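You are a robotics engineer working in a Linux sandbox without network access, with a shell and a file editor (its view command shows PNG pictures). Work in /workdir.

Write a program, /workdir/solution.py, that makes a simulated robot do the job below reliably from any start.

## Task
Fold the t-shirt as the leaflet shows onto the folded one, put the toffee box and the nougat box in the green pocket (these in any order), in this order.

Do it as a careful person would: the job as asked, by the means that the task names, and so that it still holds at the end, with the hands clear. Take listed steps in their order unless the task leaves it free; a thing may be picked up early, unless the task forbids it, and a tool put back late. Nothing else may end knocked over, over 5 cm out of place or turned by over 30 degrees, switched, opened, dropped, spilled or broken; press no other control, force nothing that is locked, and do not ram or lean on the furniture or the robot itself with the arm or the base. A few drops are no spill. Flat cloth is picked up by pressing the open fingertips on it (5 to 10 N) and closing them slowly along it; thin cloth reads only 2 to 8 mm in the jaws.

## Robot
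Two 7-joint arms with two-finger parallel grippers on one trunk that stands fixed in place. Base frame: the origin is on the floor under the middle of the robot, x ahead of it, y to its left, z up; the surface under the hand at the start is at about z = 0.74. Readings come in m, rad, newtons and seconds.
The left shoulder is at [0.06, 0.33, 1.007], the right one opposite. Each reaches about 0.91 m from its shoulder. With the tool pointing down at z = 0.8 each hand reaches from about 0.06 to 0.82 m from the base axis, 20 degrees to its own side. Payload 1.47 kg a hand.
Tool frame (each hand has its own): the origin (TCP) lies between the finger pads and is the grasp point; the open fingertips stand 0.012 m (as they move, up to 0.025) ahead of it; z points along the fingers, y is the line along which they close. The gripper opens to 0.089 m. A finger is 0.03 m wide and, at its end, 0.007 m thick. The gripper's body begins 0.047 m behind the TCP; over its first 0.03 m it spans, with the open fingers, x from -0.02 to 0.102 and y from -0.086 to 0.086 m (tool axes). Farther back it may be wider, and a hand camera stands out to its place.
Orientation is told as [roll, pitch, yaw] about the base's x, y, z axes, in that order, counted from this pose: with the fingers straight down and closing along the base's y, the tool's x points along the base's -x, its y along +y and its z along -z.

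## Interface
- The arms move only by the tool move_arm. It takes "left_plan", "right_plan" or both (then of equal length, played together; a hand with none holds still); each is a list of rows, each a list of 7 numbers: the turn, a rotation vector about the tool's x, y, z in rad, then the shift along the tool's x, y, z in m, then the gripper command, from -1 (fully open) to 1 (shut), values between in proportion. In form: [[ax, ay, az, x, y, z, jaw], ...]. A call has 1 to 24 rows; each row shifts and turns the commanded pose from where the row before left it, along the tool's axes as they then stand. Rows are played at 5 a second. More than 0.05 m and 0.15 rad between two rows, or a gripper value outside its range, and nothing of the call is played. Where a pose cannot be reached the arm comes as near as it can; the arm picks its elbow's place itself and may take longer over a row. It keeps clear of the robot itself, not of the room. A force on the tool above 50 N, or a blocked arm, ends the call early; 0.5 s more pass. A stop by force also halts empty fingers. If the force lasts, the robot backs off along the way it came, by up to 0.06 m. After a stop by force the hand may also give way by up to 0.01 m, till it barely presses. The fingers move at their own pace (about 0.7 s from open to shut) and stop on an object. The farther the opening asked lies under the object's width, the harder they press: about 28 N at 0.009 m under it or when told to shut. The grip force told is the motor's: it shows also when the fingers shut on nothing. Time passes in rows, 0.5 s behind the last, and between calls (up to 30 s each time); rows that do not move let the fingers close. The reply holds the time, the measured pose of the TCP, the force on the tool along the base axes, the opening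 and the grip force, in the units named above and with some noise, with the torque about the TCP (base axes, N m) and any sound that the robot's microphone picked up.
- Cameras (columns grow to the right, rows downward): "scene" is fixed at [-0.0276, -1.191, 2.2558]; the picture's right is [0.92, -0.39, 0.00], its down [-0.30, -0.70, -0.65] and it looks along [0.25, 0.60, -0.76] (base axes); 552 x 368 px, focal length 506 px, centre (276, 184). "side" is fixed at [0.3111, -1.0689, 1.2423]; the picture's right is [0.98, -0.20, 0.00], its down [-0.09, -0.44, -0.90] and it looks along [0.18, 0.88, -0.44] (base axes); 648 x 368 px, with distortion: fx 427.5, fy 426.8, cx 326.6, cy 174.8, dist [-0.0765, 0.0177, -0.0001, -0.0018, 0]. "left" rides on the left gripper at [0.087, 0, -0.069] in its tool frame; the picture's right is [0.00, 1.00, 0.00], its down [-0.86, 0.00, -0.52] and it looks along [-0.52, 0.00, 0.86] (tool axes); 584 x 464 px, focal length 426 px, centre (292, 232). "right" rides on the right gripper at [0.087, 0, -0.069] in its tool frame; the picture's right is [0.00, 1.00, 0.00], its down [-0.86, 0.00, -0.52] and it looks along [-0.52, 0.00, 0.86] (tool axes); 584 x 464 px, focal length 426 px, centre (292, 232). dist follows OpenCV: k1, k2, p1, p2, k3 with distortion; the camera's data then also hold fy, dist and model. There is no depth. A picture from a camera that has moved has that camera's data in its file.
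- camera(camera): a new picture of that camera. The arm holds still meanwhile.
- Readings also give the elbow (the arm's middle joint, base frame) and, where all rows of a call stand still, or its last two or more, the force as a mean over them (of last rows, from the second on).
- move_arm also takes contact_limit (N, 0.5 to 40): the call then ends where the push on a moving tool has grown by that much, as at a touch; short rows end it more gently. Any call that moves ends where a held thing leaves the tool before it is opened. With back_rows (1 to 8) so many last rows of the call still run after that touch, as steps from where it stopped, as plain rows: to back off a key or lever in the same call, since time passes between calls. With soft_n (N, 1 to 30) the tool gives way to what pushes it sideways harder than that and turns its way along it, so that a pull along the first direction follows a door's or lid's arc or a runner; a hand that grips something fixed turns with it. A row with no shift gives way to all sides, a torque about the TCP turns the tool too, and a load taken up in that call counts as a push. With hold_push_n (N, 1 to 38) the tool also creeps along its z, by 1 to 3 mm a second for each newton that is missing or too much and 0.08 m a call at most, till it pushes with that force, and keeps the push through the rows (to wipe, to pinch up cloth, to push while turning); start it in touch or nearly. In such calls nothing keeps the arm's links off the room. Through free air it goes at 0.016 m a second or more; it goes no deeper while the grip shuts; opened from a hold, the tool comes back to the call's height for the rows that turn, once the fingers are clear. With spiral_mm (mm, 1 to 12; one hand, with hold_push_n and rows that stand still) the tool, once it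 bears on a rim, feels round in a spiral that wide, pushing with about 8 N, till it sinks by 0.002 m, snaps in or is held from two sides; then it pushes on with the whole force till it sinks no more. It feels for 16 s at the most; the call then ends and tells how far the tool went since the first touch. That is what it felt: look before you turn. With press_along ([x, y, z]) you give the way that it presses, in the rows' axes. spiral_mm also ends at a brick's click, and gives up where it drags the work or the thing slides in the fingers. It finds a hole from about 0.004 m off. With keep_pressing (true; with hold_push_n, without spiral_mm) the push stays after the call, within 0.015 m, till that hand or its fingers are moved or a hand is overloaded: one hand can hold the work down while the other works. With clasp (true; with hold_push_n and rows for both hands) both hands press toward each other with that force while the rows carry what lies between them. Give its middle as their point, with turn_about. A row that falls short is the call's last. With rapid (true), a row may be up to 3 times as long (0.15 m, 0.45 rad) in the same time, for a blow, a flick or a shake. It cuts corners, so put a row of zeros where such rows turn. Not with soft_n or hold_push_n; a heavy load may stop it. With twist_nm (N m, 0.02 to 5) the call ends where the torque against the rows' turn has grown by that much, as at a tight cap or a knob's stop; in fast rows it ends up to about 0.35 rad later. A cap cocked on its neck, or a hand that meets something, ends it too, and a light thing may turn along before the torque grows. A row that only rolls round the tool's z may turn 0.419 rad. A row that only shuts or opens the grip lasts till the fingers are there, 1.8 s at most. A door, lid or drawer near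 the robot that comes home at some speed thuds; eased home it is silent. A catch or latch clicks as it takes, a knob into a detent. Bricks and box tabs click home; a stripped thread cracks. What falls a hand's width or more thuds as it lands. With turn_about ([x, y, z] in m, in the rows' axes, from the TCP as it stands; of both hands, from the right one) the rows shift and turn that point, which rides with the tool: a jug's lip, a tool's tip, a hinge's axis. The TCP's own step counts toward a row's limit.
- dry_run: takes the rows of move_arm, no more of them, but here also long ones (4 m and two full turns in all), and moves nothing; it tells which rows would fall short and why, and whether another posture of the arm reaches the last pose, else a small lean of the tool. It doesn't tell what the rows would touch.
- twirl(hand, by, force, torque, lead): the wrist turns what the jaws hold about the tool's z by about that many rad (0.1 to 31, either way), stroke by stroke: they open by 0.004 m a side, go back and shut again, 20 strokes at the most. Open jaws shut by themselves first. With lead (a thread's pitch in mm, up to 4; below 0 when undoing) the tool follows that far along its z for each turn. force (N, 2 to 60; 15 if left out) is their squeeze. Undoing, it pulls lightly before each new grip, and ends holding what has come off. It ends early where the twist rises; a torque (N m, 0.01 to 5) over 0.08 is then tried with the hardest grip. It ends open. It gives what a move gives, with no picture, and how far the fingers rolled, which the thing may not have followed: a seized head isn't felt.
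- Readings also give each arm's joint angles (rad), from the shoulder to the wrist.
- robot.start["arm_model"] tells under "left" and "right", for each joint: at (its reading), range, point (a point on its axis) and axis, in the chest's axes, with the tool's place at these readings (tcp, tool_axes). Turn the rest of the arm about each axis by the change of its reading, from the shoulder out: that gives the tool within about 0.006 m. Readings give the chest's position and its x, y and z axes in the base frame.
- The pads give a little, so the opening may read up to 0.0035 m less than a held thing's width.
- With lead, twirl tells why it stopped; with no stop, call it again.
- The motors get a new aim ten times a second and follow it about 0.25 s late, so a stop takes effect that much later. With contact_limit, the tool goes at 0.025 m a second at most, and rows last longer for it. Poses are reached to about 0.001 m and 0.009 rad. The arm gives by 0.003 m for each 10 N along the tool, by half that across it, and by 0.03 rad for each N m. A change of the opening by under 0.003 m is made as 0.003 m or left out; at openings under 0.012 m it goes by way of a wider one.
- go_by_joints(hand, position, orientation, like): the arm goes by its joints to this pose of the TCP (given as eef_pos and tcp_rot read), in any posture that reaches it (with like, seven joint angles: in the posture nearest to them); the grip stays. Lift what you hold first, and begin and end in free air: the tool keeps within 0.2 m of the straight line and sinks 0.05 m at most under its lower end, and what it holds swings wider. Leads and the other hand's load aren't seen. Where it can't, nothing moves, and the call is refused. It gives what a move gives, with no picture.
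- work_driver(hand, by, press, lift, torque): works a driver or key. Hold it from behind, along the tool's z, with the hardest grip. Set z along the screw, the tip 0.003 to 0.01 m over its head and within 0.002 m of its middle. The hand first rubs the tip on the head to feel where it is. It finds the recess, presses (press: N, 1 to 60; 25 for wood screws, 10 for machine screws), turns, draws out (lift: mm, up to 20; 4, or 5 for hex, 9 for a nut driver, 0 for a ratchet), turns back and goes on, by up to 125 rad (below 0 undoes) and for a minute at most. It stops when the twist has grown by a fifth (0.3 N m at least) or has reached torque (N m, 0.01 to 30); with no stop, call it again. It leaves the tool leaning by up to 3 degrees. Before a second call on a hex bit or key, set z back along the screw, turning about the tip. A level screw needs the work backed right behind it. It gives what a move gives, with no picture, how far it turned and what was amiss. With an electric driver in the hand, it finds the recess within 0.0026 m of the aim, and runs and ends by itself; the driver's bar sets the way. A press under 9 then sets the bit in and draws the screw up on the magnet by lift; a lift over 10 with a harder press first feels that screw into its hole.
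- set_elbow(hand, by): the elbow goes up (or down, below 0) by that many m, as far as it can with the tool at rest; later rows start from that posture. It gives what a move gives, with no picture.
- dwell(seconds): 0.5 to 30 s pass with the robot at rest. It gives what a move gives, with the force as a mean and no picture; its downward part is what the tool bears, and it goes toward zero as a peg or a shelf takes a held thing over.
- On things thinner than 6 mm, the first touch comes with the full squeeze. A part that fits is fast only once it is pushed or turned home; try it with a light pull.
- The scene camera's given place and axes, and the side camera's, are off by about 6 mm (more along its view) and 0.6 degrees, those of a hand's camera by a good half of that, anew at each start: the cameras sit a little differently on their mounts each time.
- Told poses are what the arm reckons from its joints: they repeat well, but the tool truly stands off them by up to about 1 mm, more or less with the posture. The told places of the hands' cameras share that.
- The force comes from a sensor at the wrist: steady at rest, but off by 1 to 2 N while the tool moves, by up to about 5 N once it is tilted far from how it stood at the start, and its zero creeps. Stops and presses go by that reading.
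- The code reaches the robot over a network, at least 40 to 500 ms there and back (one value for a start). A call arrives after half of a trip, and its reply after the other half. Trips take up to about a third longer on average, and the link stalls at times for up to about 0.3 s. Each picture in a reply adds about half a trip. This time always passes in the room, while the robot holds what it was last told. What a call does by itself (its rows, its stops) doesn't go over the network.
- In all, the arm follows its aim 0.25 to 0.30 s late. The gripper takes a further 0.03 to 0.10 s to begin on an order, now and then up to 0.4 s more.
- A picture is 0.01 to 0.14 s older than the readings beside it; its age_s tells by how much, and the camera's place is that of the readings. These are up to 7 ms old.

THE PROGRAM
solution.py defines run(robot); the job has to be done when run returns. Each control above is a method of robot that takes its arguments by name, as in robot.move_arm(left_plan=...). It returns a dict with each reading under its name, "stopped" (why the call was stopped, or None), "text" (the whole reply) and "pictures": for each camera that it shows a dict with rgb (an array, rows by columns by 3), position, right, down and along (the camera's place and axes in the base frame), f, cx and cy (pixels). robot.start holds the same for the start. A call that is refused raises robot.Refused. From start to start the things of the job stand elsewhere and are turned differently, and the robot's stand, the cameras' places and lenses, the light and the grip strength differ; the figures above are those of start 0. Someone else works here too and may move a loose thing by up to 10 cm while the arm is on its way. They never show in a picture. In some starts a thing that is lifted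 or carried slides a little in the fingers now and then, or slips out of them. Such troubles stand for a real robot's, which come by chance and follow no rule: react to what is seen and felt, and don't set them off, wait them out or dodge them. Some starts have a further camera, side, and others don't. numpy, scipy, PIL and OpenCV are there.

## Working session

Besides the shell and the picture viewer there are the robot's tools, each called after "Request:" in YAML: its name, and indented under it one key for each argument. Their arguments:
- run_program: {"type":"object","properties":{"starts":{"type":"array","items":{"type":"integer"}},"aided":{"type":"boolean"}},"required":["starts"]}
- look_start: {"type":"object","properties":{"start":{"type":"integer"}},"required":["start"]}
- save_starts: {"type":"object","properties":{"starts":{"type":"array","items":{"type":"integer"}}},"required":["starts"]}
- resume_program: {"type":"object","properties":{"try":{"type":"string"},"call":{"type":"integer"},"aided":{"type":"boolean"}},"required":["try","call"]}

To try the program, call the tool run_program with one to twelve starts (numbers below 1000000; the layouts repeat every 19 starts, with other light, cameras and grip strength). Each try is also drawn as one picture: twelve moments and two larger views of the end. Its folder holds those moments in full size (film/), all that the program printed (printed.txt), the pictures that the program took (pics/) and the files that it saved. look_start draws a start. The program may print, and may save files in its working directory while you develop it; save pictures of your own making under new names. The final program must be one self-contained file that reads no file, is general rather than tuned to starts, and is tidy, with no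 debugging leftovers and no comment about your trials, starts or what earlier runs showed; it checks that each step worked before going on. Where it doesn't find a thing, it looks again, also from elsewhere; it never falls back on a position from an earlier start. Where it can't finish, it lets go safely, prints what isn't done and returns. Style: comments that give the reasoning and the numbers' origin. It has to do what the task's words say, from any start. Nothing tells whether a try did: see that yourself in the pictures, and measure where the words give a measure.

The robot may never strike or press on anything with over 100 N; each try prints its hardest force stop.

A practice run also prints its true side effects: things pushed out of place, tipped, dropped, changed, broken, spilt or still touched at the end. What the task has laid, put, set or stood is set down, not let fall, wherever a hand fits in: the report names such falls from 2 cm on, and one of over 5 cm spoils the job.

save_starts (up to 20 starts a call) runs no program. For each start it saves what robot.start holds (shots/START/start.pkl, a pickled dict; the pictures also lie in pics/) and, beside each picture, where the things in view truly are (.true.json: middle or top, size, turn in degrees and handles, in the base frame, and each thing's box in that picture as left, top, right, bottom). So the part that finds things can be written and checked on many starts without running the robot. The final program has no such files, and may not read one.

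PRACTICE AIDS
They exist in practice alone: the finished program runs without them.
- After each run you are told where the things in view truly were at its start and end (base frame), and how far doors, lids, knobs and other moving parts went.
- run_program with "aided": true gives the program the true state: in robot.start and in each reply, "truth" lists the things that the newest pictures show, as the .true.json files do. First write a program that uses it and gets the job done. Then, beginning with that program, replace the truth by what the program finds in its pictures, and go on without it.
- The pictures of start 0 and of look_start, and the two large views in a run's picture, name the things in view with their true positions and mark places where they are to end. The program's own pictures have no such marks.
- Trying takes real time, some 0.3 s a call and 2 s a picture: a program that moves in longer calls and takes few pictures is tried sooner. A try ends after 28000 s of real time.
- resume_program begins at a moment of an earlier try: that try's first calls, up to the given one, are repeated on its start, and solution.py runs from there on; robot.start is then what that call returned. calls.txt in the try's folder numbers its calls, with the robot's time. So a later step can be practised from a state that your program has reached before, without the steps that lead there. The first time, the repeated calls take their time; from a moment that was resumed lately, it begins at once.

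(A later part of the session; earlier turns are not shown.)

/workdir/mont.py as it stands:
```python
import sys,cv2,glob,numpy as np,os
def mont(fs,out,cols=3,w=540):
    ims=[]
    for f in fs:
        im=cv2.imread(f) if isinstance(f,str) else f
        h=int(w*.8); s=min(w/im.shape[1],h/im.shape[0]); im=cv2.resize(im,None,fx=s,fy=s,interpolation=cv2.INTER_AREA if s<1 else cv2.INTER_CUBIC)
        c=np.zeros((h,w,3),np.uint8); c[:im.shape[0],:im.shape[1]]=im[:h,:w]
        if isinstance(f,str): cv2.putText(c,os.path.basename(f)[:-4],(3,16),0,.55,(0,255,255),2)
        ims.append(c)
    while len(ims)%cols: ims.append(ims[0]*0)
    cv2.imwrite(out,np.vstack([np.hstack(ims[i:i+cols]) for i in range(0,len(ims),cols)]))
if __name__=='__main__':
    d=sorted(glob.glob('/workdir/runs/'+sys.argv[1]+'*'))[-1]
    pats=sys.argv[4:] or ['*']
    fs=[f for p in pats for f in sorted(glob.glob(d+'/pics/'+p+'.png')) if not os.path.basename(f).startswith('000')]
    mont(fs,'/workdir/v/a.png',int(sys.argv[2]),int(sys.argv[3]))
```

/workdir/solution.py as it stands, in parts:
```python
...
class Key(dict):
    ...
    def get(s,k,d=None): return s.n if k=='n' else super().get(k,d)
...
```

Request:
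run_program:
  starts: [0,14,6,10]
  aided: true

```text
start 0: the program ran to its end; ended at 71 s after 32 calls; force stops 0; side effects: none; picture: runs/005_start0/film.png
truly, at the start (base frame, m): red t-shirt middle [0.451, -0.03, 0.742], its own corners (two of the hem, then the upper outer ends) [[0.219, 0.137, 0.742], [0.22, -0.196, 0.742], [0.566, -0.282, 0.743], [0.566, 0.223, 0.743]], the middle of its top edge [0.654, -0.03, 0.742], 100% lying open; toffee box middle [0.327, 0.28, 0.751], turned 23.0 degrees; green pocket top [0.54, -0.488, 0.744], turned -84.0 degrees; nougat box middle [0.463, 0.385, 0.75], turned 177.0 degrees; gift tray middle [0.399, -0.501, 0.754], turned -84.0 degrees; folded red t-shirt middle [0.361, -0.504, 0.754], turned -85.0 degrees
truly, at the end (base frame, m): red t-shirt middle [0.447, -0.07, 0.745], its own corners (two of the hem, then the upper outer ends) [[0.274, 0.106, 0.742], [0.219, -0.2, 0.743], [0.565, -0.277, 0.741], [0.551, -0.122, 0.756]], the middle of its top edge [0.648, -0.024, 0.742], 77% lying open; toffee box middle [0.327, 0.28, 0.751], turned 23.0 degrees; green pocket top [0.54, -0.488, 0.744], turned -84.0 degrees; nougat box middle [0.463, 0.385, 0.75], turned 177.0 degrees; folded red t-shirt middle [0.361, -0.504, 0.754], turned -85.0 degrees; gift tray middle [0.399, -0.501, 0.754], turned -84.0 degrees; folding leaflet middle [0.763, -0.41, 0.873], turned -88.0 degrees
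6, 'neck': [0.651, -0.027, 0.742]}
above t 58.3 stop None
    left [0.3489, 0.4008, 1.0015] [  -0.3   -0.3 -179.6] F [0.2, 0.0, 0.1] gap 0.0348 0.0 q [0.456, -0.742, -0.534, 2.475, -0.365, 1.354, 0.134]
    right [0.2384, -0.1925, 0.7688] [  -0.2    0.  -180. ] F [0.2, -0.2, 0.4] gap 0.0281 0.2 q [0.822, -0.384, -0.253, 3.105, -0.229, 0.415, 0.796]
press t 59.3 stop None
    left [0.3488, 0.4008, 1.0015] [  -0.3   -0.3 -179.6] F [0.2, 0.1, 0.2] gap 0.0348 0.0 q [0.456, -0.742, -0.536, 2.475, -0.365, 1.354, 0.134]
    right [0.2391, -0.1924, 0.7671] [  -0.6    0.2 -179.9] F [-1.4, 0.2, 6.3] gap 0.0283 0.6 q [0.822, -0.374, -0.26, 3.108, -0.227, 0.396, 0.787]
close t 61.8 stop None
    left [0.3488, 0.4008, 1.0015] [  -0.3   -0.3 -179.6] F [0.1, 0.0, 0.1] gap 0.0348 0.1 q [0.456, -0.742, -0.536, 2.475, -0.365, 1.354, 0.134]
    right [0.2392, -0.1919, 0.7666] [-3.000e-01  1.000e-01  1.798e+02] F [-0.1, -1.1, 6.3] gap 0.0 22.3 q [0.822, -0.365, -0.251, 3.103, -0.225, 0.396, 0.799]
arc t 64.4 stop None
    left [0.3488, 0.4008, 1.0015] [  -0.3   -0.3 -179.6] F [0.0, 0.2, 0.1] gap 0.0348 0.0 q [0.456, -0.742, -0.534, 2.475, -0.365, 1.354, 0.134]
    right [0.2358, -0.0425, 0.7722] [   0.4   -0.2 -179.7] F [0.1, -0.1, -0.4] gap 0.0 23.2 q [1.045, -0.002, -0.023, 2.721, 0.0, 0.429, 1.018]
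letgo t 66.0 stop None
    left [0.3489, 0.4007, 1.0015] [  -0.3   -0.3 -179.6] F [0.2, 0.0, -0.1] gap 0.0348 0.1 q [0.456, -0.742, -0.536, 2.475, -0.365, 1.354, 0.134]
    right [0.2356, -0.0132, 0.8422] [ 3.000e-01 -1.000e-01 -1.797e+02] F [-0.1, 0.4, 0.0] gap 0.0199 0.1 q [1.054, -0.143, 0.01, 2.595, 0.002, 0.695, 1.058]
 t 68.3 stop None
    left [0.349, 0.4008, 1.0014] [  -0.3   -0.3 -179.6] F [0.2, -0.2, 0.0] gap 0.0348 0.2 q [0.456, -0.742, -0.534, 2.475, -0.365, 1.354, 0.134]
    right [0.3687, -0.1799, 1.1196] [  0.    9.8 179.9] F [-0.1, 0.2, 0.1] gap 0.0888 0.0 q [0.881, -0.595, -0.253, 2.157, -0.248, 1.429, 0.681]
TRUTH  {'centre': [0.447, -0.07, 0.745], 'top_z': 0.769, 'own_corners': [[0.274, 0.106, 0.742], [0.219, -0.2, 0.743], [0.565, -0.277, 0.741], [0.551, -0.122, 0.756]], 'lies_open': 0.77, 'neck': [0.648, -0.024, 0.742]}
 t 70.7 stop None
    left [0.3489, 0.4007, 1.0015] [  -0.3   -0.3 -179.6] F [0.0, -0.1, -0.1] gap 0.0348 0.0 q [0.456, -0.742, -0.534, 2.475, -0.365, 1.354, 0.134]
    right [0.3487, -0.3995, 1.0002] [-1.000e-01  3.000e-01  1.796e+02] F [-0.2, 0.1, -0.1] gap 0.0348 0.0 q [0.679, -0.862, -0.681, 2.471, -0.503, 1.421, 0.281]
265.83047580718994

start 14: the program ran to its end; ended at 71 s after 32 calls; force stops 1, the hardest at 50 N; side effects: none; picture: runs/005_start14/film.png
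truly, at the start (base frame, m): red t-shirt middle [0.451, 0.02, 0.742], its own corners (two of the hem, then the upper outer ends) [[0.219, 0.187, 0.742], [0.22, -0.146, 0.742], [0.566, -0.232, 0.743], [0.566, 0.273, 0.743]], the middle of its top edge [0.654, 0.02, 0.742], 100% lying open; toffee box middle [0.268, 0.323, 0.751], turned -149.0 degrees; green pocket top [0.568, -0.384, 0.744], turned -92.0 degrees; nougat box middle [0.661, 0.258, 0.75], turned 41.0 degrees; folded red t-shirt middle [0.388, -0.376, 0.754], turned -93.0 degrees; gift tray middle [0.427, -0.378, 0.754], turned -92.0 degrees; folding leaflet middle [0.764, -0.372, 0.873], turned -87.0 degrees
truly, at the end (base frame, m): red t-shirt middle [0.454, -0.019, 0.745], its own corners (two of the hem, then the upper outer ends) [[0.277, 0.16, 0.745], [0.225, -0.147, 0.742], [0.573, -0.229, 0.741], [0.55, -0.082, 0.75]], the middle of its top edge [0.655, 0.024, 0.742], 78% lying open; toffee box middle [0.268, 0.323, 0.751], turned -149.0 degrees; green pocket top [0.568, -0.384, 0.744], turned -92.0 degrees; nougat box middle [0.661, 0.258, 0.75], turned 41.0 degrees; folded red t-shirt middle [0.388, -0.376, 0.754], turned -93.0 degrees; gift tray middle [0.427, -0.378, 0.754], turned -92.0 degrees; folding leaflet middle [0.764, -0.372, 0.873], turned -87.0 degrees
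open': 0.77, 'neck': [0.653, 0.037, 0.742]}
above t 56.3 stop None
    left [0.3493, 0.3997, 0.9994] [   0.    0. -180.] F [0.0, 0.2, -0.2] gap 0.0351 0.0 q [0.609, -0.815, -0.639, 2.475, -0.457, 1.393, 0.225]
    right [0.5618, -0.2253, 0.7684] [ 0.000e+00  1.000e-01 -1.798e+02] F [0.4, 0.1, 0.3] gap 0.0276 0.0 q [0.384, 0.454, -0.18, 2.072, 0.134, 0.625, 0.108]
press t 57.3 stop None
    left [0.3491, 0.3997, 0.9994] [   0.    0. -180.] F [0.0, 0.0, -0.2] gap 0.0351 0.1 q [0.609, -0.815, -0.639, 2.475, -0.457, 1.393, 0.225]
    right [0.5624, -0.2249, 0.7671] [-1.000e-01  2.000e-01 -1.798e+02] F [-1.1, 0.1, 4.8] gap 0.0276 0.2 q [0.38, 0.457, -0.178, 2.072, 0.138, 0.62, 0.105]
close t 60.0 stop None
    left [0.3491, 0.3997, 0.9994] [   0.    0. -180.] F [-0.3, 0.1, -0.2] gap 0.0351 0.0 q [0.609, -0.815, -0.639, 2.475, -0.457, 1.393, 0.225]
    right [0.5627, -0.2243, 0.7667] [  -0.2    0.  -179.9] F [-0.4, 0.4, 6.6] gap 0.0 20.1 q [0.38, 0.463, -0.176, 2.066, 0.14, 0.625, 0.108]
arc t 63.9 stop None
    left [0.3491, 0.3998, 0.9993] [   0.    0. -180.] F [0.0, -0.1, -0.1] gap 0.0351 0.1 q [0.609, -0.815, -0.639, 2.475, -0.457, 1.393, 0.225]
    right [0.5605, 0.0548, 0.8573] [ 3.000e+01 -1.000e-01  1.799e+02] F [0.9, 1.1, 1.4] gap 0.0 20.6 q [0.848, 1.243, -0.208, 0.429, -0.185, 1.838, 0.728]
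letgo t 65.1 stop None
    left [0.3492, 0.3996, 0.9994] [   0.    0. -180.] F [0.0, 0.0, -0.1] gap 0.0351 0.0 q [0.609, -0.815, -0.639, 2.475, -0.456, 1.393, 0.225]
    right [0.5593, 0.0553, 0.859] [ 2.990e+01 -1.000e-01  1.799e+02] F [1.0, 0.9, 1.7] gap 0.0201 0.0 q [0.85, 1.236, -0.208, 0.436, -0.185, 1.838, 0.73]
 t 68.1 stop None
    left [0.3489, 0.3993, 0.9996] [   0.    0. -180.] F [-0.1, -0.3, -0.4] gap 0.0351 0.1 q [0.609, -0.815, -0.639, 2.475, -0.456, 1.393, 0.225]
    right [0.3696, -0.1295, 1.12] [-1.000e-01  1.020e+01 -1.799e+02] F [-0.3, -0.4, 0.6] gap 0.0888 0.1 q [0.723, -0.48, -0.061, 2.096, -0.138, 1.382, 0.681]
TRUTH  {'centre': [0.454, -0.019, 0.745], 'top_z': 0.771, 'own_corners': [[0.277, 0.16, 0.745], [0.225, -0.147, 0.742], [0.573, -0.229, 0.741], [0.55, -0.082, 0.75]], 'lies_open': 0.78, 'neck': [0.655, 0.024, 0.742]}
 t 71.3 stop None
    left [0.349, 0.3996, 0.9995] [   0.    0. -180.] F [0.1, -0.3, -0.4] gap 0.0351 0.2 q [0.609, -0.815, -0.639, 2.475, -0.456, 1.393, 0.225]
    right [0.3504, -0.4002, 1.0006] [   0.2   -0.3 -179.9] F [0.1, 0.2, 0.1] gap 0.0348 0.0 q [0.52, -0.761, -0.579, 2.47, -0.398, 1.367, 0.164]
242.81931257247925

start 6: the program ran to its end; ended at 64 s after 32 calls; force stops 0; side effects: none; picture: runs/005_start6/film.png
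truly, at the start (base frame, m): red t-shirt middle [0.501, 0.02, 0.742], its own corners (two of the hem, then the upper outer ends) [[0.269, 0.187, 0.742], [0.27, -0.146, 0.742], [0.616, -0.232, 0.743], [0.616, 0.273, 0.743]], the middle of its top edge [0.704, 0.02, 0.742], 100% lying open; toffee box middle [0.435, 0.323, 0.751], turned -130.0 degrees; green pocket top [0.618, -0.399, 0.744], turned -83.0 degrees; nougat box middle [0.539, 0.41, 0.75], turned -53.0 degrees; folded red t-shirt middle [0.439, -0.42, 0.754], turned -83.0 degrees; gift tray middle [0.477, -0.416, 0.754], turned -83.0 degrees
truly, at the end (base frame, m): red t-shirt middle [0.503, 0.009, 0.748], its own corners (two of the hem, then the upper outer ends) [[0.333, 0.142, 0.745], [0.301, -0.137, 0.745], [0.602, 0.075, 0.756], [0.58, 0.032, 0.757]], the middle of its top edge [0.706, 0.019, 0.742], 54% lying open; toffee box middle [0.435, 0.323, 0.751], turned -130.0 degrees; green pocket top [0.618, -0.399, 0.744], turned -83.0 degrees; nougat box middle [0.539, 0.41, 0.75], turned -53.0 degrees; folded red t-shirt middle [0.439, -0.42, 0.754], turned -83.0 degrees; gift tray middle [0.477, -0.416, 0.754], turned -83.0 degrees
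019, 0.742]}
above t 51.0 stop None
    left [0.3506, 0.3996, 0.9994] [2.000e-01 1.000e-01 1.796e+02] F [0.1, 0.4, 0.0] gap 0.0344 0.0 q [0.667, -0.841, -0.677, 2.468, -0.49, 1.408, 0.253]
    right [0.338, -0.145, 0.7691] [   0.2   -0.2 -179.9] F [0.2, 0.1, -0.1] gap 0.0279 0.0 q [0.264, -0.002, 0.325, 2.735, 0.0, 0.412, 0.586]
press t 52.0 stop None
    left [0.3505, 0.3996, 0.9994] [2.000e-01 1.000e-01 1.796e+02] F [0.1, 0.5, 0.1] gap 0.0344 0.0 q [0.667, -0.841, -0.677, 2.468, -0.49, 1.408, 0.253]
    right [0.3384, -0.1445, 0.7662] [ 1.000e-01 -2.000e-01 -1.799e+02] F [-0.1, -0.1, 1.6] gap 0.0279 0.1 q [0.262, 0.012, 0.325, 2.735, -0.009, 0.398, 0.592]
close t 53.9 stop None
    left [0.3505, 0.3996, 0.9994] [2.000e-01 1.000e-01 1.796e+02] F [0.1, 0.4, 0.1] gap 0.0344 0.0 q [0.667, -0.841, -0.677, 2.468, -0.49, 1.408, 0.253]
    right [0.3389, -0.1443, 0.765] [   0.2   -0.2 -180. ] F [0.3, 0.3, 5.3] gap 0.0 19.1 q [0.262, 0.019, 0.323, 2.731, -0.016, 0.398, 0.599]
arc t 56.6 stop None
    left [0.3506, 0.3997, 0.9994] [2.000e-01 1.000e-01 1.796e+02] F [0.2, 0.1, 0.0] gap 0.0344 0.1 q [0.667, -0.841, -0.677, 2.468, -0.49, 1.408, 0.253]
    right [0.3377, 0.0176, 0.7717] [  19.9    0.  -180. ] F [-0.3, 0.0, 0.1] gap 0.0 19.9 q [0.557, 0.48, 0.45, 2.035, -0.459, 1.025, 1.304]
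letgo t 58.2 stop None
    left [0.3506, 0.3996, 0.9994] [2.000e-01 1.000e-01 1.796e+02] F [0.1, 0.1, 0.0] gap 0.0344 0.1 q [0.667, -0.841, -0.677, 2.468, -0.49, 1.408, 0.253]
    right [0.3369, 0.0467, 0.8419] [  19.8    0.  -179.9] F [-0.5, -0.1, -0.3] gap 0.0201 0.0 q [0.581, 0.414, 0.489, 1.901, -0.38, 1.211, 1.258]
 t 60.7 stop None
    left [0.3506, 0.3995, 0.9993] [2.000e-01 1.000e-01 1.796e+02] F [0.4, 0.4, 0.0] gap 0.0344 0.0 q [0.667, -0.841, -0.677, 2.468, -0.49, 1.408, 0.253]
    right [0.4208, -0.1288, 1.12] [1.0e-01 9.9e+00 1.8e+02] F [-0.1, -0.1, -0.2] gap 0.0887 0.0 q [0.295, -0.342, 0.215, 1.981, -0.014, 1.346, 0.504]
TRUTH  {'centre': [0.503, 0.009, 0.748], 'top_z': 0.772, 'own_corners': [[0.333, 0.142, 0.745], [0.301, -0.137, 0.745], [0.602, 0.075, 0.756], [0.58, 0.032, 0.757]], 'lies_open': 0.54, 'neck': [0.706, 0.019, 0.742]}
 t 63.9 stop None
    left [0.3506, 0.3993, 0.9994] [2.000e-01 1.000e-01 1.796e+02] F [0.3, 0.3, 0.0] gap 0.0344 0.1 q [0.667, -0.841, -0.677, 2.468, -0.49, 1.408, 0.253]
    right [0.3504, -0.4, 1.0] [ 1.000e-01  1.000e-01 -1.798e+02] F [0.0, 0.0, 0.1] gap 0.0347 0.1 q [0.087, -0.646, -0.26, 2.494, -0.164, 1.279, -0.077]
213.2203516960144

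start 10: the program ran to its end; ended at 66 s after 32 calls; force stops 0; side effects: none; picture: runs/005_start10/film.png
truly, at the start (base frame, m): red t-shirt middle [0.501, -0.03, 0.742], its own corners (two of the hem, then the upper outer ends) [[0.269, 0.137, 0.742], [0.27, -0.196, 0.742], [0.616, -0.282, 0.743], [0.616, 0.223, 0.743]], the middle of its top edge [0.704, -0.03, 0.742], 100% lying open; toffee box middle [0.486, 0.333, 0.751], turned -122.0 degrees; green pocket top [0.604, -0.436, 0.744], turned -89.0 degrees; nougat box middle [0.641, 0.304, 0.75], turned -164.0 degrees; folded red t-shirt middle [0.424, -0.44, 0.754], turned -89.0 degrees; gift tray middle [0.463, -0.439, 0.754], turned -89.0 degrees
truly, at the end (base frame, m): red t-shirt middle [0.499, -0.027, 0.748], its own corners (two of the hem, then the upper outer ends) [[0.312, 0.125, 0.742], [0.325, -0.169, 0.743], [0.577, -0.045, 0.772], [0.586, -0.088, 0.76]], the middle of its top edge [0.697, -0.026, 0.742], 53% lying open; toffee box middle [0.486, 0.333, 0.751], turned -122.0 degrees; green pocket top [0.604, -0.436, 0.744], turned -89.0 degrees; nougat box middle [0.641, 0.304, 0.75], turned -164.0 degrees; folded red t-shirt middle [0.424, -0.44, 0.754], turned -89.0 degrees; gift tray middle [0.463, -0.439, 0.754], turned -89.0 degrees
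bove t 51.3 stop None
    left [0.3518, 0.4002, 1.0012] [-2.000e-01 -1.000e-01  1.799e+02] F [-0.2, 0.2, -0.2] gap 0.0348 0.1 q [0.307, -0.682, -0.428, 2.48, -0.278, 1.311, 0.038]
    right [0.5413, -0.2338, 0.7695] [-2.000e-01  1.000e-01  1.799e+02] F [0.1, 0.1, 0.2] gap 0.0281 0.0 q [0.442, 0.403, -0.244, 2.161, 0.175, 0.595, 0.072]
press t 52.4 stop None
    left [0.3517, 0.4002, 1.0012] [-2.000e-01 -1.000e-01  1.799e+02] F [-0.2, 0.2, -0.2] gap 0.0348 0.1 q [0.307, -0.682, -0.428, 2.48, -0.278, 1.311, 0.038]
    right [0.5423, -0.2338, 0.7672] [ -0.2   0.3 179.9] F [-0.8, -0.1, 4.1] gap 0.0281 0.3 q [0.44, 0.408, -0.243, 2.159, 0.178, 0.586, 0.07]
close t 55.1 stop None
    left [0.3517, 0.4002, 1.0012] [-1.000e-01 -1.000e-01  1.799e+02] F [-0.2, 0.2, -0.2] gap 0.0348 0.0 q [0.307, -0.682, -0.428, 2.48, -0.278, 1.311, 0.038]
    right [0.5432, -0.233, 0.7669] [ -0.3   0.6 179.9] F [-0.7, 0.3, 6.8] gap 0.0033 28.1 q [0.438, 0.41, -0.239, 2.161, 0.18, 0.578, 0.068]
arc t 57.7 stop None
    left [0.3518, 0.4003, 1.0011] [-2.000e-01 -1.000e-01  1.799e+02] F [0.0, 0.0, -0.2] gap 0.0348 0.0 q [0.305, -0.684, -0.428, 2.48, -0.278, 1.311, 0.038]
    right [0.5401, 0.0082, 0.7701] [ 19.9  -0.2 180. ] F [0.3, 0.1, 2.7] gap 0.0033 28.2 q [0.841, 0.82, -0.185, 1.424, -0.14, 1.14, 0.771]
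letgo t 59.4 stop None
    left [0.3519, 0.4002, 1.0011] [-2.000e-01 -1.000e-01  1.799e+02] F [-0.2, 0.0, -0.1] gap 0.0348 0.0 q [0.305, -0.682, -0.428, 2.48, -0.278, 1.311, 0.038]
    right [0.5399, 0.0376, 0.8387] [  20.4   -0.4 -180. ] F [0.1, 0.2, -0.2] gap 0.02 0.1 q [0.862, 0.806, -0.176, 1.236, -0.136, 1.353, 0.768]
 t 62.9 stop None
    left [0.3519, 0.4, 1.0011] [-2.000e-01 -1.000e-01  1.798e+02] F [-0.2, -0.2, -0.3] gap 0.0348 0.0 q [0.307, -0.682, -0.426, 2.48, -0.276, 1.311, 0.038]
    right [0.4189, -0.1804, 1.1193] [ -0.2   9.8 179.9] F [0.2, 0.4, 0.1] gap 0.0888 0.1 q [0.819, -0.443, -0.29, 2.053, -0.213, 1.37, 0.576]
TRUTH  {'centre': [0.499, -0.027, 0.748], 'top_z': 0.781, 'own_corners': [[0.312, 0.125, 0.742], [0.325, -0.169, 0.743], [0.577, -0.045, 0.772], [0.586, -0.088, 0.76]], 'lies_open': 0.53, 'neck': [0.697, -0.026, 0.742]}
 t 66.0 stop None
    left [0.3518, 0.4002, 1.0011] [-2.000e-01 -1.000e-01  1.799e+02] F [0.5, -0.3, 0.0] gap 0.0348 0.0 q [0.305, -0.682, -0.426, 2.48, -0.276, 1.311, 0.038]
    right [0.352, -0.4004, 1.0002] [   0.     0.4 -179.9] F [0.1, 0.1, 0.1] gap 0.0348 0.1 q [0.592, -0.801, -0.63, 2.473, -0.445, 1.377, 0.208]
231.92793250083923
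```

```bash
cd /workdir; python3 -c "
from mont import *
mont([f for s in (0,14,6,10) for f in sorted(glob.glob(f'runs/005_start{s}/pics/*.png')) if '/000_' not in f],'v/a.png',4,440)"; cut -c1-30 runs/005_start0/calls.txt | tr '\n' ' '
```

```text
1 2.9 s move_arm 2 5.7 s move_arm 3 7.9 s move_arm 4 8.8 s move_arm 5 10.8 s move_arm 6 13.5 s move_arm 7 15.1 s move_arm 8 17.8 s move_arm 9 17.9 s camera 10 20.6 s move_arm 11 21.6 s move_arm 12 28.6 s move_arm 13 33.1 s move_arm 14 34.9 s move_arm 15 38.4 s move_arm 16 38.5 s camera 17 41.5 s move_arm 18 43.7 s move_arm 19 44.7 s move_arm 20 46.5 s move_arm 21 51.2 s move_arm 22 52.7 s move_arm 23 55.7 s move_arm 24 55.7 s camera 25 58.3 s move_arm 26 59.3 s move_arm 27 61.8 s move_arm 28 64.4 s move_arm 29 66.0 s move_arm 30 68.3 s move_arm 31 68.4 s camera 32 70.7 s move_arm 
```

View /workdir/v/a.png

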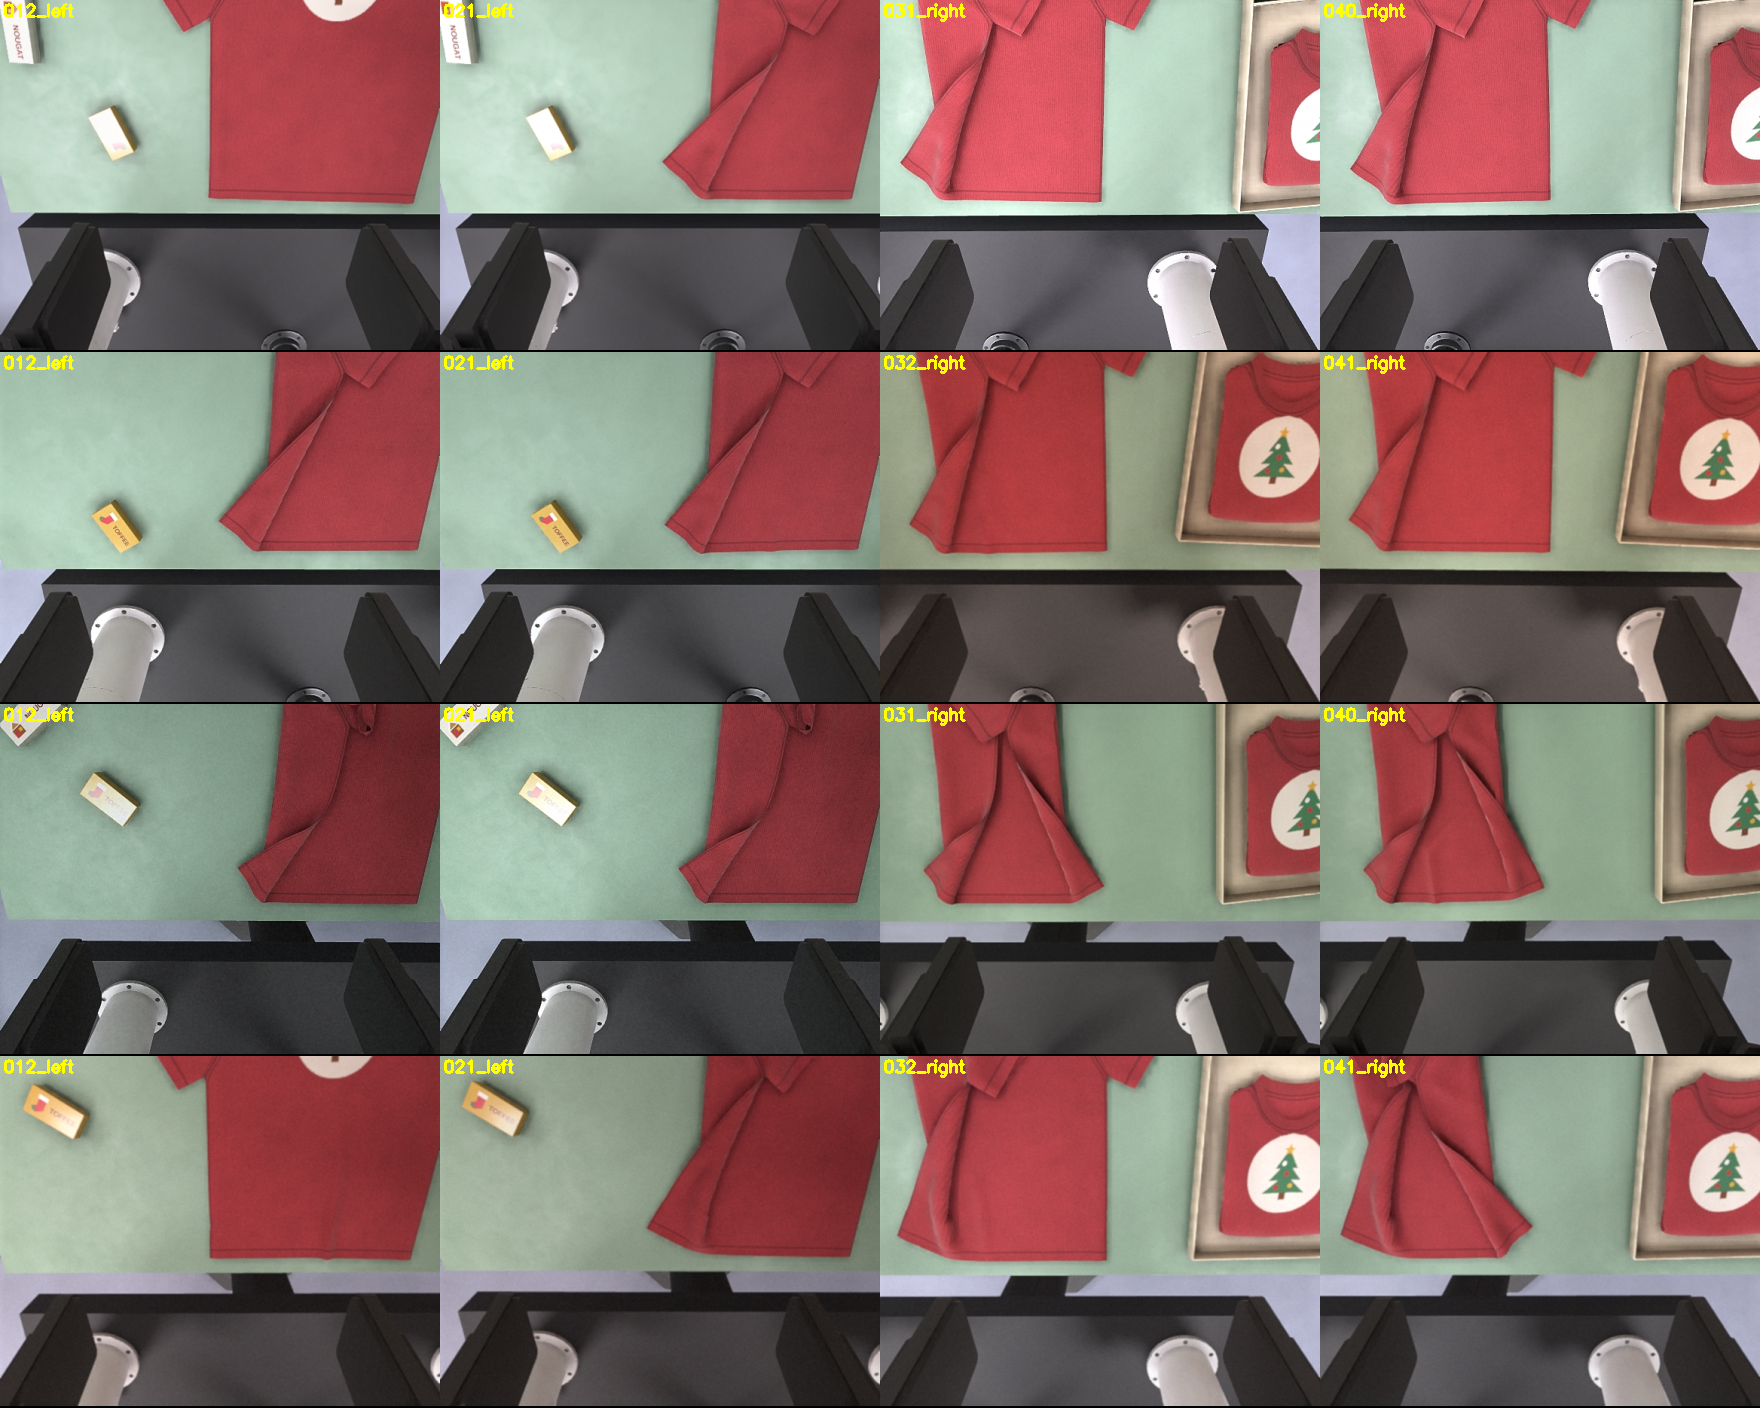

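```bash
cd /workdir; python3 - <<'E'
import re
for s in (0,14,6,10):
    L=open(f'runs/005_start{s}/printed.txt').read().split('\n'); k=0
    for i,l in enumerate(L):
        if l.startswith('close'):
            h=1 if k<2 else 2; k+=1
            f=lambda x: re.sub(r' q .*','',re.sub(r'\] \[.*?\] F','] F',x)).strip()
            print(s,L[i-3][:14],l[:14],f(L[i-3+h])[-32:],'|',f(L[i+h]),'|',L[i+3][:70],f(L[i+3+h])[-16:])
E
```

```text
0 press t 8.8 st close t 10.8 s [-1.0, -0.2, 5.9] gap 0.0281 0.7 | left [0.2374, 0.135, 0.7664] F [-0.1, -1.2, 5.6] gap 0.0 22.1 | arc t 13.5 stop None .2] gap 0.0 22.8
0 press t 21.6 s close t 28.6 s  [-1.1, 0.2, 4.0] gap 0.0281 0.1 | left [0.5635, 0.2138, 0.766] F [-0.5, -1.5, 6.2] gap 0.0048 2.7 | arc t 33.1 stop None  gap 0.0029 28.0
0 press t 44.7 s close t 46.5 s  [-0.9, 0.0, 4.9] gap 0.0276 0.1 | right [0.5628, -0.275, 0.7671] F [-0.9, 1.9, 5.7] gap 0.0 22.1 | arc t 51.2 stop None .2] gap 0.0 21.8
0 press t 59.3 s close t 61.8 s  [-1.4, 0.2, 6.3] gap 0.0283 0.6 | right [0.2392, -0.1919, 0.7666] F [-0.1, -1.1, 6.3] gap 0.0 22.3 | arc t 64.4 stop None .4] gap 0.0 23.2
14 press t 9.0 st close t 15.9 s [-1.6, -0.1, 5.3] gap 0.0288 0.3 | left [0.5625, 0.2642, 0.7669] F [-1.0, -1.1, 6.2] gap 0.0051 2.6 | arc t 20.1 stop None  gap 0.0027 25.5
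14 press t 28.5 s close t 31.1 s [0.0, -0.1, -0.3] gap 0.0279 0.1 | left [0.2369, 0.1862, 0.7645] F [0.0, 0.0, -0.3] gap 0.0 20.7 | arc t 33.8 stop None .2] gap 0.0 20.8
14 press t 43.8 s close t 46.1 s  [-1.0, 0.1, 5.5] gap 0.0288 0.4 | right [0.2375, -0.1425, 0.7668] F [0.0, 1.4, 5.1] gap 0.0 18.7 | arc t 48.7 stop None .8] gap 0.0 19.0
14 press t 57.3 s close t 60.0 s  [-1.1, 0.1, 4.8] gap 0.0276 0.2 | right [0.5627, -0.2243, 0.7667] F [-0.4, 0.4, 6.6] gap 0.0 20.1 | arc t 63.9 stop None .4] gap 0.0 20.6
6 press t 9.6 st close t 12.1 s  [-1.0, 0.3, 4.6] gap 0.0279 0.0 | left [0.5431, 0.2254, 0.7668] F [-1.5, 0.4, 7.4] gap 0.0028 24.9 | arc t 14.9 stop None  gap 0.0028 24.8
6 press t 23.1 s close t 24.9 s F [0.0, 0.5, 1.2] gap 0.0279 0.1 | left [0.2873, 0.1846, 0.7644] F [-1.5, 1.7, 7.2] gap 0.0 20.1 | arc t 27.6 stop None .1] gap 0.0 19.6
6 press t 37.4 s close t 40.1 s  [-1.6, 0.1, 6.0] gap 0.0295 0.1 | right [0.613, -0.224, 0.7667] F [-0.5, 1.3, 5.6] gap 0.0015 24.6 | arc t 44.1 stop None  gap 0.0015 24.9
6 press t 52.0 s close t 53.9 s [-0.1, -0.1, 1.6] gap 0.0279 0.1 | right [0.3389, -0.1443, 0.765] F [0.3, 0.3, 5.3] gap 0.0 19.1 | arc t 56.6 stop None .1] gap 0.0 19.9
10 press t 9.0 st close t 11.7 s  [-1.4, 0.3, 5.0] gap 0.0292 0.3 | left [0.3398, 0.1331, 0.7666] F [-0.2, -1.6, 5.8] gap 0.0 22.7 | arc t 14.3 stop None .3] gap 0.0 22.8
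10 press t 22.8 s close t 25.2 s  [-1.0, 0.0, 5.4] gap 0.0281 0.9 | left [0.6119, 0.2153, 0.7668] F [-0.7, -1.1, 5.4] gap 0.0019 28.0 | arc t 29.0 stop None  gap 0.0019 27.7
10 press t 39.8 s close t 41.6 s [-1.0, -0.5, 4.9] gap 0.0278 0.0 | right [0.3405, -0.1938, 0.7661] F [-0.6, -1.0, 7.8] gap 0.0 21.8 | arc t 44.3 stop None .3] gap 0.0 21.8
10 press t 52.4 s close t 55.1 s [-0.8, -0.1, 4.1] gap 0.0281 0.3 | right [0.5432, -0.233, 0.7669] F [-0.7, 0.3, 6.8] gap 0.0033 28.1 | arc t 57.7 stop None  gap 0.0033 28.2
```

```bash
cd /workdir; cat > lib1.py <<'E'
import numpy as np, cv2, time
from scipy.spatial.transform import Rotation as Rot
HANDS=('left','right'); SG={'left':1,'right':-1}
DOWN=np.diag([-1.,1.,-1.])
def log(*a):
    with open('log.txt','a') as f: print(*a,file=f)
def rot(yaw=0.,lean=(0,0)):
    v=np.radians(np.array([lean[1],-lean[0],0.]))
    return Rot.from_rotvec(v).as_matrix()@Rot.from_euler('z',yaw,degrees=True).as_matrix()@DOWN
def jaw(w): return float(np.clip(1-2*w/0.089,-1,1))
class Key(dict):
    def __init__(s,d,n): super().__init__(d); s.n=n
class Rig:
    def __init__(s,robot):
        s.robot=robot; s.r=robot.start
        s.w={h:(s.r[h+'_finger_gap'] if s.r[h+'_gripper_force']<2 else 0.) for h in HANDS}
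        s.cmd={h:s.meas(h) for h in HANDS}
    def meas(s,h):
        return np.array(s.r[h+'_eef_pos']), Rot.from_euler('xyz',s.r[h+'_tcp_rot']).as_matrix()@DOWN
    def pose(s,h): return s.cmd[h]
    def rows(s,h,way):
        p,R=s.cmd[h]; out=[]
        for q,Q,w in way:
            out.append([*Rot.from_matrix(R.T@Q).as_rotvec(),*(R.T@(q-p)),jaw(w)]); p,R=q,Q
        return [[float(x) for x in r] for r in out]
    def show(s,tag,hs=HANDS):
        r=s.r
        for h in hs:
            log(tag,h[0],'t',r['time'],r[h+'_eef_pos'],'err',np.round((s.meas(h)[0]-s.cmd[h][0])*1000,1),'F',r[h+'_force'],'gap',r[h+'_finger_gap'],r[h+'_gripper_force'],r['stopped'] or '')
        extra=[l for l in r['text'].split('\n') if not l.startswith(('time','left','right','chest'))]
        if extra: log('   TEXT',extra)
    def play(s,ways,tag='',**kw):
        n=len(next(iter(ways.values())))
        for i in range(0,n,24):
            s.r=s.robot.move_arm(**{h+'_plan':s.rows(h,w[i:i+24]) for h,w in ways.items()},**kw)
            for h,w in ways.items():
                p,R,s.w[h]=w[i:i+24][-1]; s.cmd[h]=(p,R)
            s.show(tag,ways)
            for h in ways:
                p,R=s.cmd[h]; m,M=s.meas(h); F=np.array(s.r[h+'_force'])
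                if s.r['stopped']: s.cmd[h]=(m,M)
                elif 'hold_push_n' in kw: s.cmd[h]=(p+R[:,2]*((m-p)@R[:,2]-0.0003*F@R[:,2]),R)
                elif np.linalg.norm(F)<2.5 and np.linalg.norm(m-p)>.002: s.cmd[h]=(m,R)
            if s.r['stopped']: break
        return s.r
    def ways(s,keys,step=0.048,turn=0.145):
        hs=list(keys[0]); cur={h:(*s.cmd[h],s.w[h]) for h in hs}; ways={h:[] for h in hs}
        for k in keys:
            nxt={h:tuple(c if v is None else v for c,v in zip(cur[h],k[h])) for h in hs}
            rv={h:Rot.from_matrix(nxt[h][1]@cur[h][1].T).as_rotvec() for h in hs}
            n=max(1,*[int(np.ceil(max(np.linalg.norm(np.array(nxt[h][0])-cur[h][0])/step,np.linalg.norm(rv[h])/turn))) for h in hs],getattr(k,'n',1))
            for i in range(1,n+1):
                t=i/n
                for h in hs:
                    w=cur[h][2]*(1-t)+nxt[h][2]*t
                    if 0<w<.013: w=nxt[h][2] if nxt[h][2]>0 else 0
                    ways[h].append((np.array(cur[h][0])*(1-t)+np.array(nxt[h][0])*t,Rot.from_rotvec(rv[h]*t).as_matrix()@cur[h][1],w))
            cur=nxt
        return ways
    def path(s,keys,step=0.048,turn=0.145,tag='',**kw):
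        return s.play(s.ways(keys,step,turn),tag,**kw)
    def go(s,n=1,step=0.048,tag='',kw={},**k):
        return s.path([Key(k,n)],step=step,tag=tag,**kw)
    def pic(s,*cams):
        out=[]
        for c in cams:
            r=s.robot.camera(camera=c); out.append(r['pictures'][c]); s.truth=r.get('truth')
        return out
    def gap(s,h): return s.r[h+'_finger_gap']
def truth(r,name):
    return next((t for t in r.get('truth',[]) if t['name']==name),None)
def tr(g,tag=''):
    t=truth({'truth':g.truth},'red t-shirt'); log('TRUTH',tag,t and {k:v for k,v in t.items() if k not in('name','corners','box')}); return t
def pinch(g,pts,force=6,z=.768,rate=.005,up=.80):
    g.path([{h:([*p,up],R,w) for h,(p,R,w) in pts.items()},{h:([*p,z+.012],R,w) for h,(p,R,w) in pts.items()},{h:([*p,z],R,w) for h,(p,R,w) in pts.items()}],tag='above')
    g.go(n=2,tag='press',kw=dict(hold_push_n=force),**{h:(None,None,w) for h,(p,R,w) in pts.items()})
    n=int(max(np.ceil((w-.014)/rate) for p,R,w in pts.values()))
    g.path([Key({h:(None,None,.014) for h in pts},n),{h:(None,None,0) for h in pts}],tag='close',hold_push_n=force)
def arc(h,a,b,yaw,lean,hgt=.42,z0=.767,z1=.775,n=10):
    a=np.array(a,float);b=np.array(b,float);d=b-a;L=np.linalg.norm(d);u=d/L
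    ks=[]
    for t in np.linspace(0,1,n+1)[1:]:
        s=(1-np.cos(np.pi*t))/2
        R=rot(yaw,-u*lean*s); tip=np.array([*(a+d*s),z0+(z1-z0)*s+hgt*L*np.sin(np.pi*t)-.025])
        ks.append({h:(tip-.025*R[:,2],R,0)})
    return ks
def letgo(g,h,u,w=.02):
    p,R=g.pose(h); u=np.array([*u,0.])
    g.path([{h:(p,R,w)},{h:(p+u*.015+[0,0,.008],R,w)},{h:(p+u*.03+[0,0,.07],R,w)}],tag='letgo')
E
cat > e5.py <<'E'
def run(robot):
    g=Rig(robot); t0=time.time()
    t=truth(g.r,'red t-shirt'); c=np.array(t['own_corners']); x0=c[0,0]; yc=c[:2,1].mean()
    V={(22,-3):0,(22,2):1,(27,2):2,(27,-3):3,(22,-8):4,(27,-8):5}[(round(x0*100),round(yc*100))]
    g.path([dict(left=([.35,.3,.95],rot(a),.035),right=([.35,-.35,.95],rot(-a),.035)) for a in (90,180)],tag='turn')
    w,bite,F,rate=[(.028,.022,6,.0035),(.036,.026,6,.008),(.036,.026,6,.0035),(.028,.017,9,.0035),(.044,.034,6,.005),(.022,.018,6,.004)][V]
    log('VAR',w,bite,F,rate)
    for x in (.21,.12,.03):
        pts={h:([x0+x,yc+SG[h]*(.1665-bite+w/2)],rot(180),w) for h in HANDS}
        pinch(g,pts,force=F,rate=rate)
        g.go(n=2,tag='lift',**{h:([*pts[h][0],.79],None,0) for h in HANDS})
        if x==.03: break
        g.pic('left')
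        g.path([{h:([*pts[h][0],.77],None,0) for h in HANDS},{h:(None,None,w) for h in HANDS},{h:([*pts[h][0],.8],None,w) for h in HANDS}])
    def look(h):
        g.go(**{h:([x0+.2,yc+SG[h]*.1,1.14],rot(180,(18,0)),.089)}); g.pic(h); tr(g)
    fl=.088
    for h in HANDS:
        s=SG[h]; a=g.pose(h)[0][:2]; b=[a[0],yc+s*(2*fl-.1665+.004)]
        g.path(arc(h,a,b,180,15,z0=.79),tag='arc'); letgo(g,h,[0,-s])
        g.go(**{h:([x0+.1,yc+s*.28,.9],rot(180),.035)})
    look('left')
    for h in HANDS:
        s=SG[h]; a=[x0+.340,yc+s*(.2525-.028+.018)]; b=[a[0],yc+s*(2*fl-.2525+.006)]
        pinch(g,{h:(a,rot(180),.036)},up=.82)
        g.path(arc(h,a,b,180,0),tag='arc'); letgo(g,h,[0,-s]); look(h)
        g.go(**{h:([.35,s*.4,1.0],rot(180),.035)})
    print(time.time()-t0)
E
cat lib1.py e5.py > solution.py
```

```text
(no output)
```

Request:
run_program:
  starts: [0,14,6,10,5,12]
  aided: true

```text
start 0: the program ran to its end; ended at 89 s after 41 calls; force stops 1, the hardest at 50 N; side effects: none; picture: runs/006_start0/film.png
truly, at the start (base frame, m): red t-shirt middle [0.451, -0.03, 0.742], its own corners (two of the hem, then the upper outer ends) [[0.219, 0.137, 0.742], [0.22, -0.196, 0.742], [0.566, -0.282, 0.743], [0.566, 0.223, 0.743]], the middle of its top edge [0.654, -0.03, 0.742], 100% lying open; toffee box middle [0.327, 0.28, 0.751], turned 23.0 degrees; green pocket top [0.54, -0.488, 0.744], turned -84.0 degrees; nougat box middle [0.463, 0.385, 0.75], turned 177.0 degrees; gift tray middle [0.399, -0.501, 0.754], turned -84.0 degrees; folded red t-shirt middle [0.361, -0.504, 0.754], turned -85.0 degrees
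truly, at the end (base frame, m): red t-shirt middle [0.438, -0.029, 0.745], its own corners (two of the hem, then the upper outer ends) [[0.204, 0.094, 0.742], [0.234, -0.064, 0.752], [0.516, -0.269, 0.742], [0.54, 0.213, 0.742]], the middle of its top edge [0.635, -0.033, 0.742], 86% lying open; toffee box middle [0.327, 0.28, 0.751], turned 23.0 degrees; green pocket top [0.54, -0.488, 0.744], turned -84.0 degrees; nougat box middle [0.463, 0.385, 0.75], turned 177.0 degrees; folded red t-shirt middle [0.361, -0.504, 0.754], turned -85.0 degrees; gift tray middle [0.399, -0.501, 0.754], turned -84.0 degrees; folding leaflet middle [0.763, -0.41, 0.873], turned -88.0 degrees
475.02328538894653

start 14: the program ran to its end; ended at 86 s after 41 calls; force stops 2, the hardest at 50 N; side effects: none; picture: runs/006_start14/film.png
truly, at the start (base frame, m): red t-shirt middle [0.451, 0.02, 0.742], its own corners (two of the hem, then the upper outer ends) [[0.219, 0.187, 0.742], [0.22, -0.146, 0.742], [0.566, -0.232, 0.743], [0.566, 0.273, 0.743]], the middle of its top edge [0.654, 0.02, 0.742], 100% lying open; toffee box middle [0.268, 0.323, 0.751], turned -149.0 degrees; green pocket top [0.568, -0.384, 0.744], turned -92.0 degrees; nougat box middle [0.661, 0.258, 0.75], turned 41.0 degrees; folded red t-shirt middle [0.388, -0.376, 0.754], turned -93.0 degrees; gift tray middle [0.427, -0.378, 0.754], turned -92.0 degrees; folding leaflet middle [0.764, -0.372, 0.873], turned -87.0 degrees
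truly, at the end (base frame, m): red t-shirt middle [0.442, 0.013, 0.742], its own corners (two of the hem, then the upper outer ends) [[0.2, 0.144, 0.742], [0.238, -0.173, 0.745], [0.573, -0.217, 0.741], [0.53, 0.276, 0.742]], the middle of its top edge [0.641, 0.033, 0.742], 100% lying open; toffee box middle [0.268, 0.323, 0.751], turned -149.0 degrees; green pocket top [0.568, -0.384, 0.744], turned -92.0 degrees; nougat box middle [0.661, 0.258, 0.75], turned 41.0 degrees; folded red t-shirt middle [0.388, -0.376, 0.754], turned -93.0 degrees; gift tray middle [0.427, -0.378, 0.754], turned -92.0 degrees; folding leaflet middle [0.764, -0.372, 0.873], turned -87.0 degrees
475.39878582954407

start 6: the program ran to its end; ended at 85 s after 41 calls; force stops 0; side effects: none; picture: runs/006_start6/film.png
truly, at the start (base frame, m): red t-shirt middle [0.501, 0.02, 0.742], its own corners (two of the hem, then the upper outer ends) [[0.269, 0.187, 0.742], [0.27, -0.146, 0.742], [0.616, -0.232, 0.743], [0.616, 0.273, 0.743]], the middle of its top edge [0.704, 0.02, 0.742], 100% lying open; toffee box middle [0.435, 0.323, 0.751], turned -130.0 degrees; green pocket top [0.618, -0.399, 0.744], turned -83.0 degrees; nougat box middle [0.539, 0.41, 0.75], turned -53.0 degrees; folded red t-shirt middle [0.439, -0.42, 0.754], turned -83.0 degrees; gift tray middle [0.477, -0.416, 0.754], turned -83.0 degrees
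truly, at the end (base frame, m): red t-shirt middle [0.494, 0.051, 0.746], its own corners (two of the hem, then the upper outer ends) [[0.299, 0.049, 0.748], [0.262, -0.052, 0.753], [0.591, 0.092, 0.747], [0.588, 0.269, 0.741]], the middle of its top edge [0.689, 0.022, 0.742], 68% lying open; toffee box middle [0.435, 0.323, 0.751], turned -130.0 degrees; green pocket top [0.618, -0.399, 0.744], turned -83.0 degrees; nougat box middle [0.539, 0.41, 0.75], turned -53.0 degrees; folded red t-shirt middle [0.439, -0.42, 0.754], turned -83.0 degrees; gift tray middle [0.477, -0.416, 0.754], turned -83.0 degrees
407.9318799972534

start 10: the program ran to its end; ended at 92 s after 41 calls; force stops 0; side effects: none; picture: runs/006_start10/film.png
truly, at the start (base frame, m): red t-shirt middle [0.501, -0.03, 0.742], its own corners (two of the hem, then the upper outer ends) [[0.269, 0.137, 0.742], [0.27, -0.196, 0.742], [0.616, -0.282, 0.743], [0.616, 0.223, 0.743]], the middle of its top edge [0.704, -0.03, 0.742], 100% lying open; toffee box middle [0.486, 0.333, 0.751], turned -122.0 degrees; green pocket top [0.604, -0.436, 0.744], turned -89.0 degrees; nougat box middle [0.641, 0.304, 0.75], turned -164.0 degrees; folded red t-shirt middle [0.424, -0.44, 0.754], turned -89.0 degrees; gift tray middle [0.463, -0.439, 0.754], turned -89.0 degrees
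truly, at the end (base frame, m): red t-shirt middle [0.492, -0.062, 0.746], its own corners (two of the hem, then the upper outer ends) [[0.304, 0.102, 0.75], [0.305, -0.04, 0.753], [0.585, -0.281, 0.742], [0.588, -0.116, 0.754]], the middle of its top edge [0.691, -0.036, 0.742], 66% lying open; toffee box middle [0.486, 0.333, 0.751], turned -122.0 degrees; green pocket top [0.604, -0.436, 0.744], turned -89.0 degrees; nougat box middle [0.641, 0.304, 0.75], turned -164.0 degrees; folded red t-shirt middle [0.424, -0.44, 0.754], turned -89.0 degrees; gift tray middle [0.463, -0.439, 0.754], turned -89.0 degrees
492.9640598297119

start 5: the program ran to its end; ended at 97 s after 41 calls; force stops 0; side effects: none; picture: runs/006_start5/film.png
truly, at the start (base frame, m): red t-shirt middle [0.451, -0.08, 0.742], its own corners (two of the hem, then the upper outer ends) [[0.22, 0.087, 0.742], [0.22, -0.246, 0.742], [0.566, -0.332, 0.743], [0.566, 0.173, 0.743]], the middle of its top edge [0.654, -0.08, 0.742], 100% lying open; toffee box middle [0.287, 0.231, 0.751], turned -164.0 degrees; green pocket top [0.553, -0.501, 0.744], turned -85.0 degrees; nougat box middle [0.554, 0.21, 0.75], turned -5.0 degrees; folded red t-shirt middle [0.374, -0.517, 0.754], turned -85.0 degrees; gift tray middle [0.412, -0.514, 0.754], turned -85.0 degrees
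truly, at the end (base frame, m): red t-shirt middle [0.441, -0.075, 0.746], its own corners (two of the hem, then the upper outer ends) [[0.233, -0.044, 0.753], [0.239, -0.082, 0.758], [0.52, -0.301, 0.744], [0.517, 0.156, 0.741]], the middle of its top edge [0.644, -0.073, 0.742], 76% lying open; toffee box middle [0.287, 0.231, 0.751], turned -164.0 degrees; green pocket top [0.553, -0.501, 0.744], turned -85.0 degrees; nougat box middle [0.553, 0.217, 0.75], turned -5.0 degrees; folded red t-shirt middle [0.374, -0.517, 0.754], turned -85.0 degrees; gift tray middle [0.412, -0.514, 0.754], turned -85.0 degrees
447.17152309417725

start 12: the program ran to its end; ended at 89 s after 41 calls; force stops 1, the hardest at 50 N; side effects: none; picture: runs/006_start12/film.png
truly, at the start (base frame, m): red t-shirt middle [0.501, -0.08, 0.742], its own corners (two of the hem, then the upper outer ends) [[0.27, 0.087, 0.742], [0.27, -0.246, 0.742], [0.616, -0.332, 0.743], [0.616, 0.173, 0.743]], the middle of its top edge [0.704, -0.08, 0.742], 100% lying open; toffee box middle [0.547, 0.208, 0.751], turned 86.0 degrees; green pocket top [0.592, -0.516, 0.744], turned -84.0 degrees; nougat box middle [0.616, 0.3, 0.75], turned 22.0 degrees; folded red t-shirt middle [0.413, -0.534, 0.754], turned -84.0 degrees; gift tray middle [0.451, -0.531, 0.754], turned -84.0 degrees; folding leaflet middle [0.782, -0.491, 0.873], turned -94.0 degrees
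truly, at the end (base frame, m): red t-shirt middle [0.499, -0.058, 0.746], its own corners (two of the hem, then the upper outer ends) [[0.288, -0.069, 0.751], [0.315, -0.218, 0.747], [0.599, -0.006, 0.758], [0.578, 0.141, 0.742]], the middle of its top edge [0.698, -0.093, 0.742], 62% lying open; toffee box middle [0.547, 0.208, 0.751], turned 86.0 degrees; green pocket top [0.592, -0.516, 0.744], turned -84.0 degrees; nougat box middle [0.616, 0.3, 0.75], turned 22.0 degrees; folded red t-shirt middle [0.413, -0.534, 0.754], turned -84.0 degrees; gift tray middle [0.451, -0.531, 0.754], turned -84.0 degrees
408.322110414505
```

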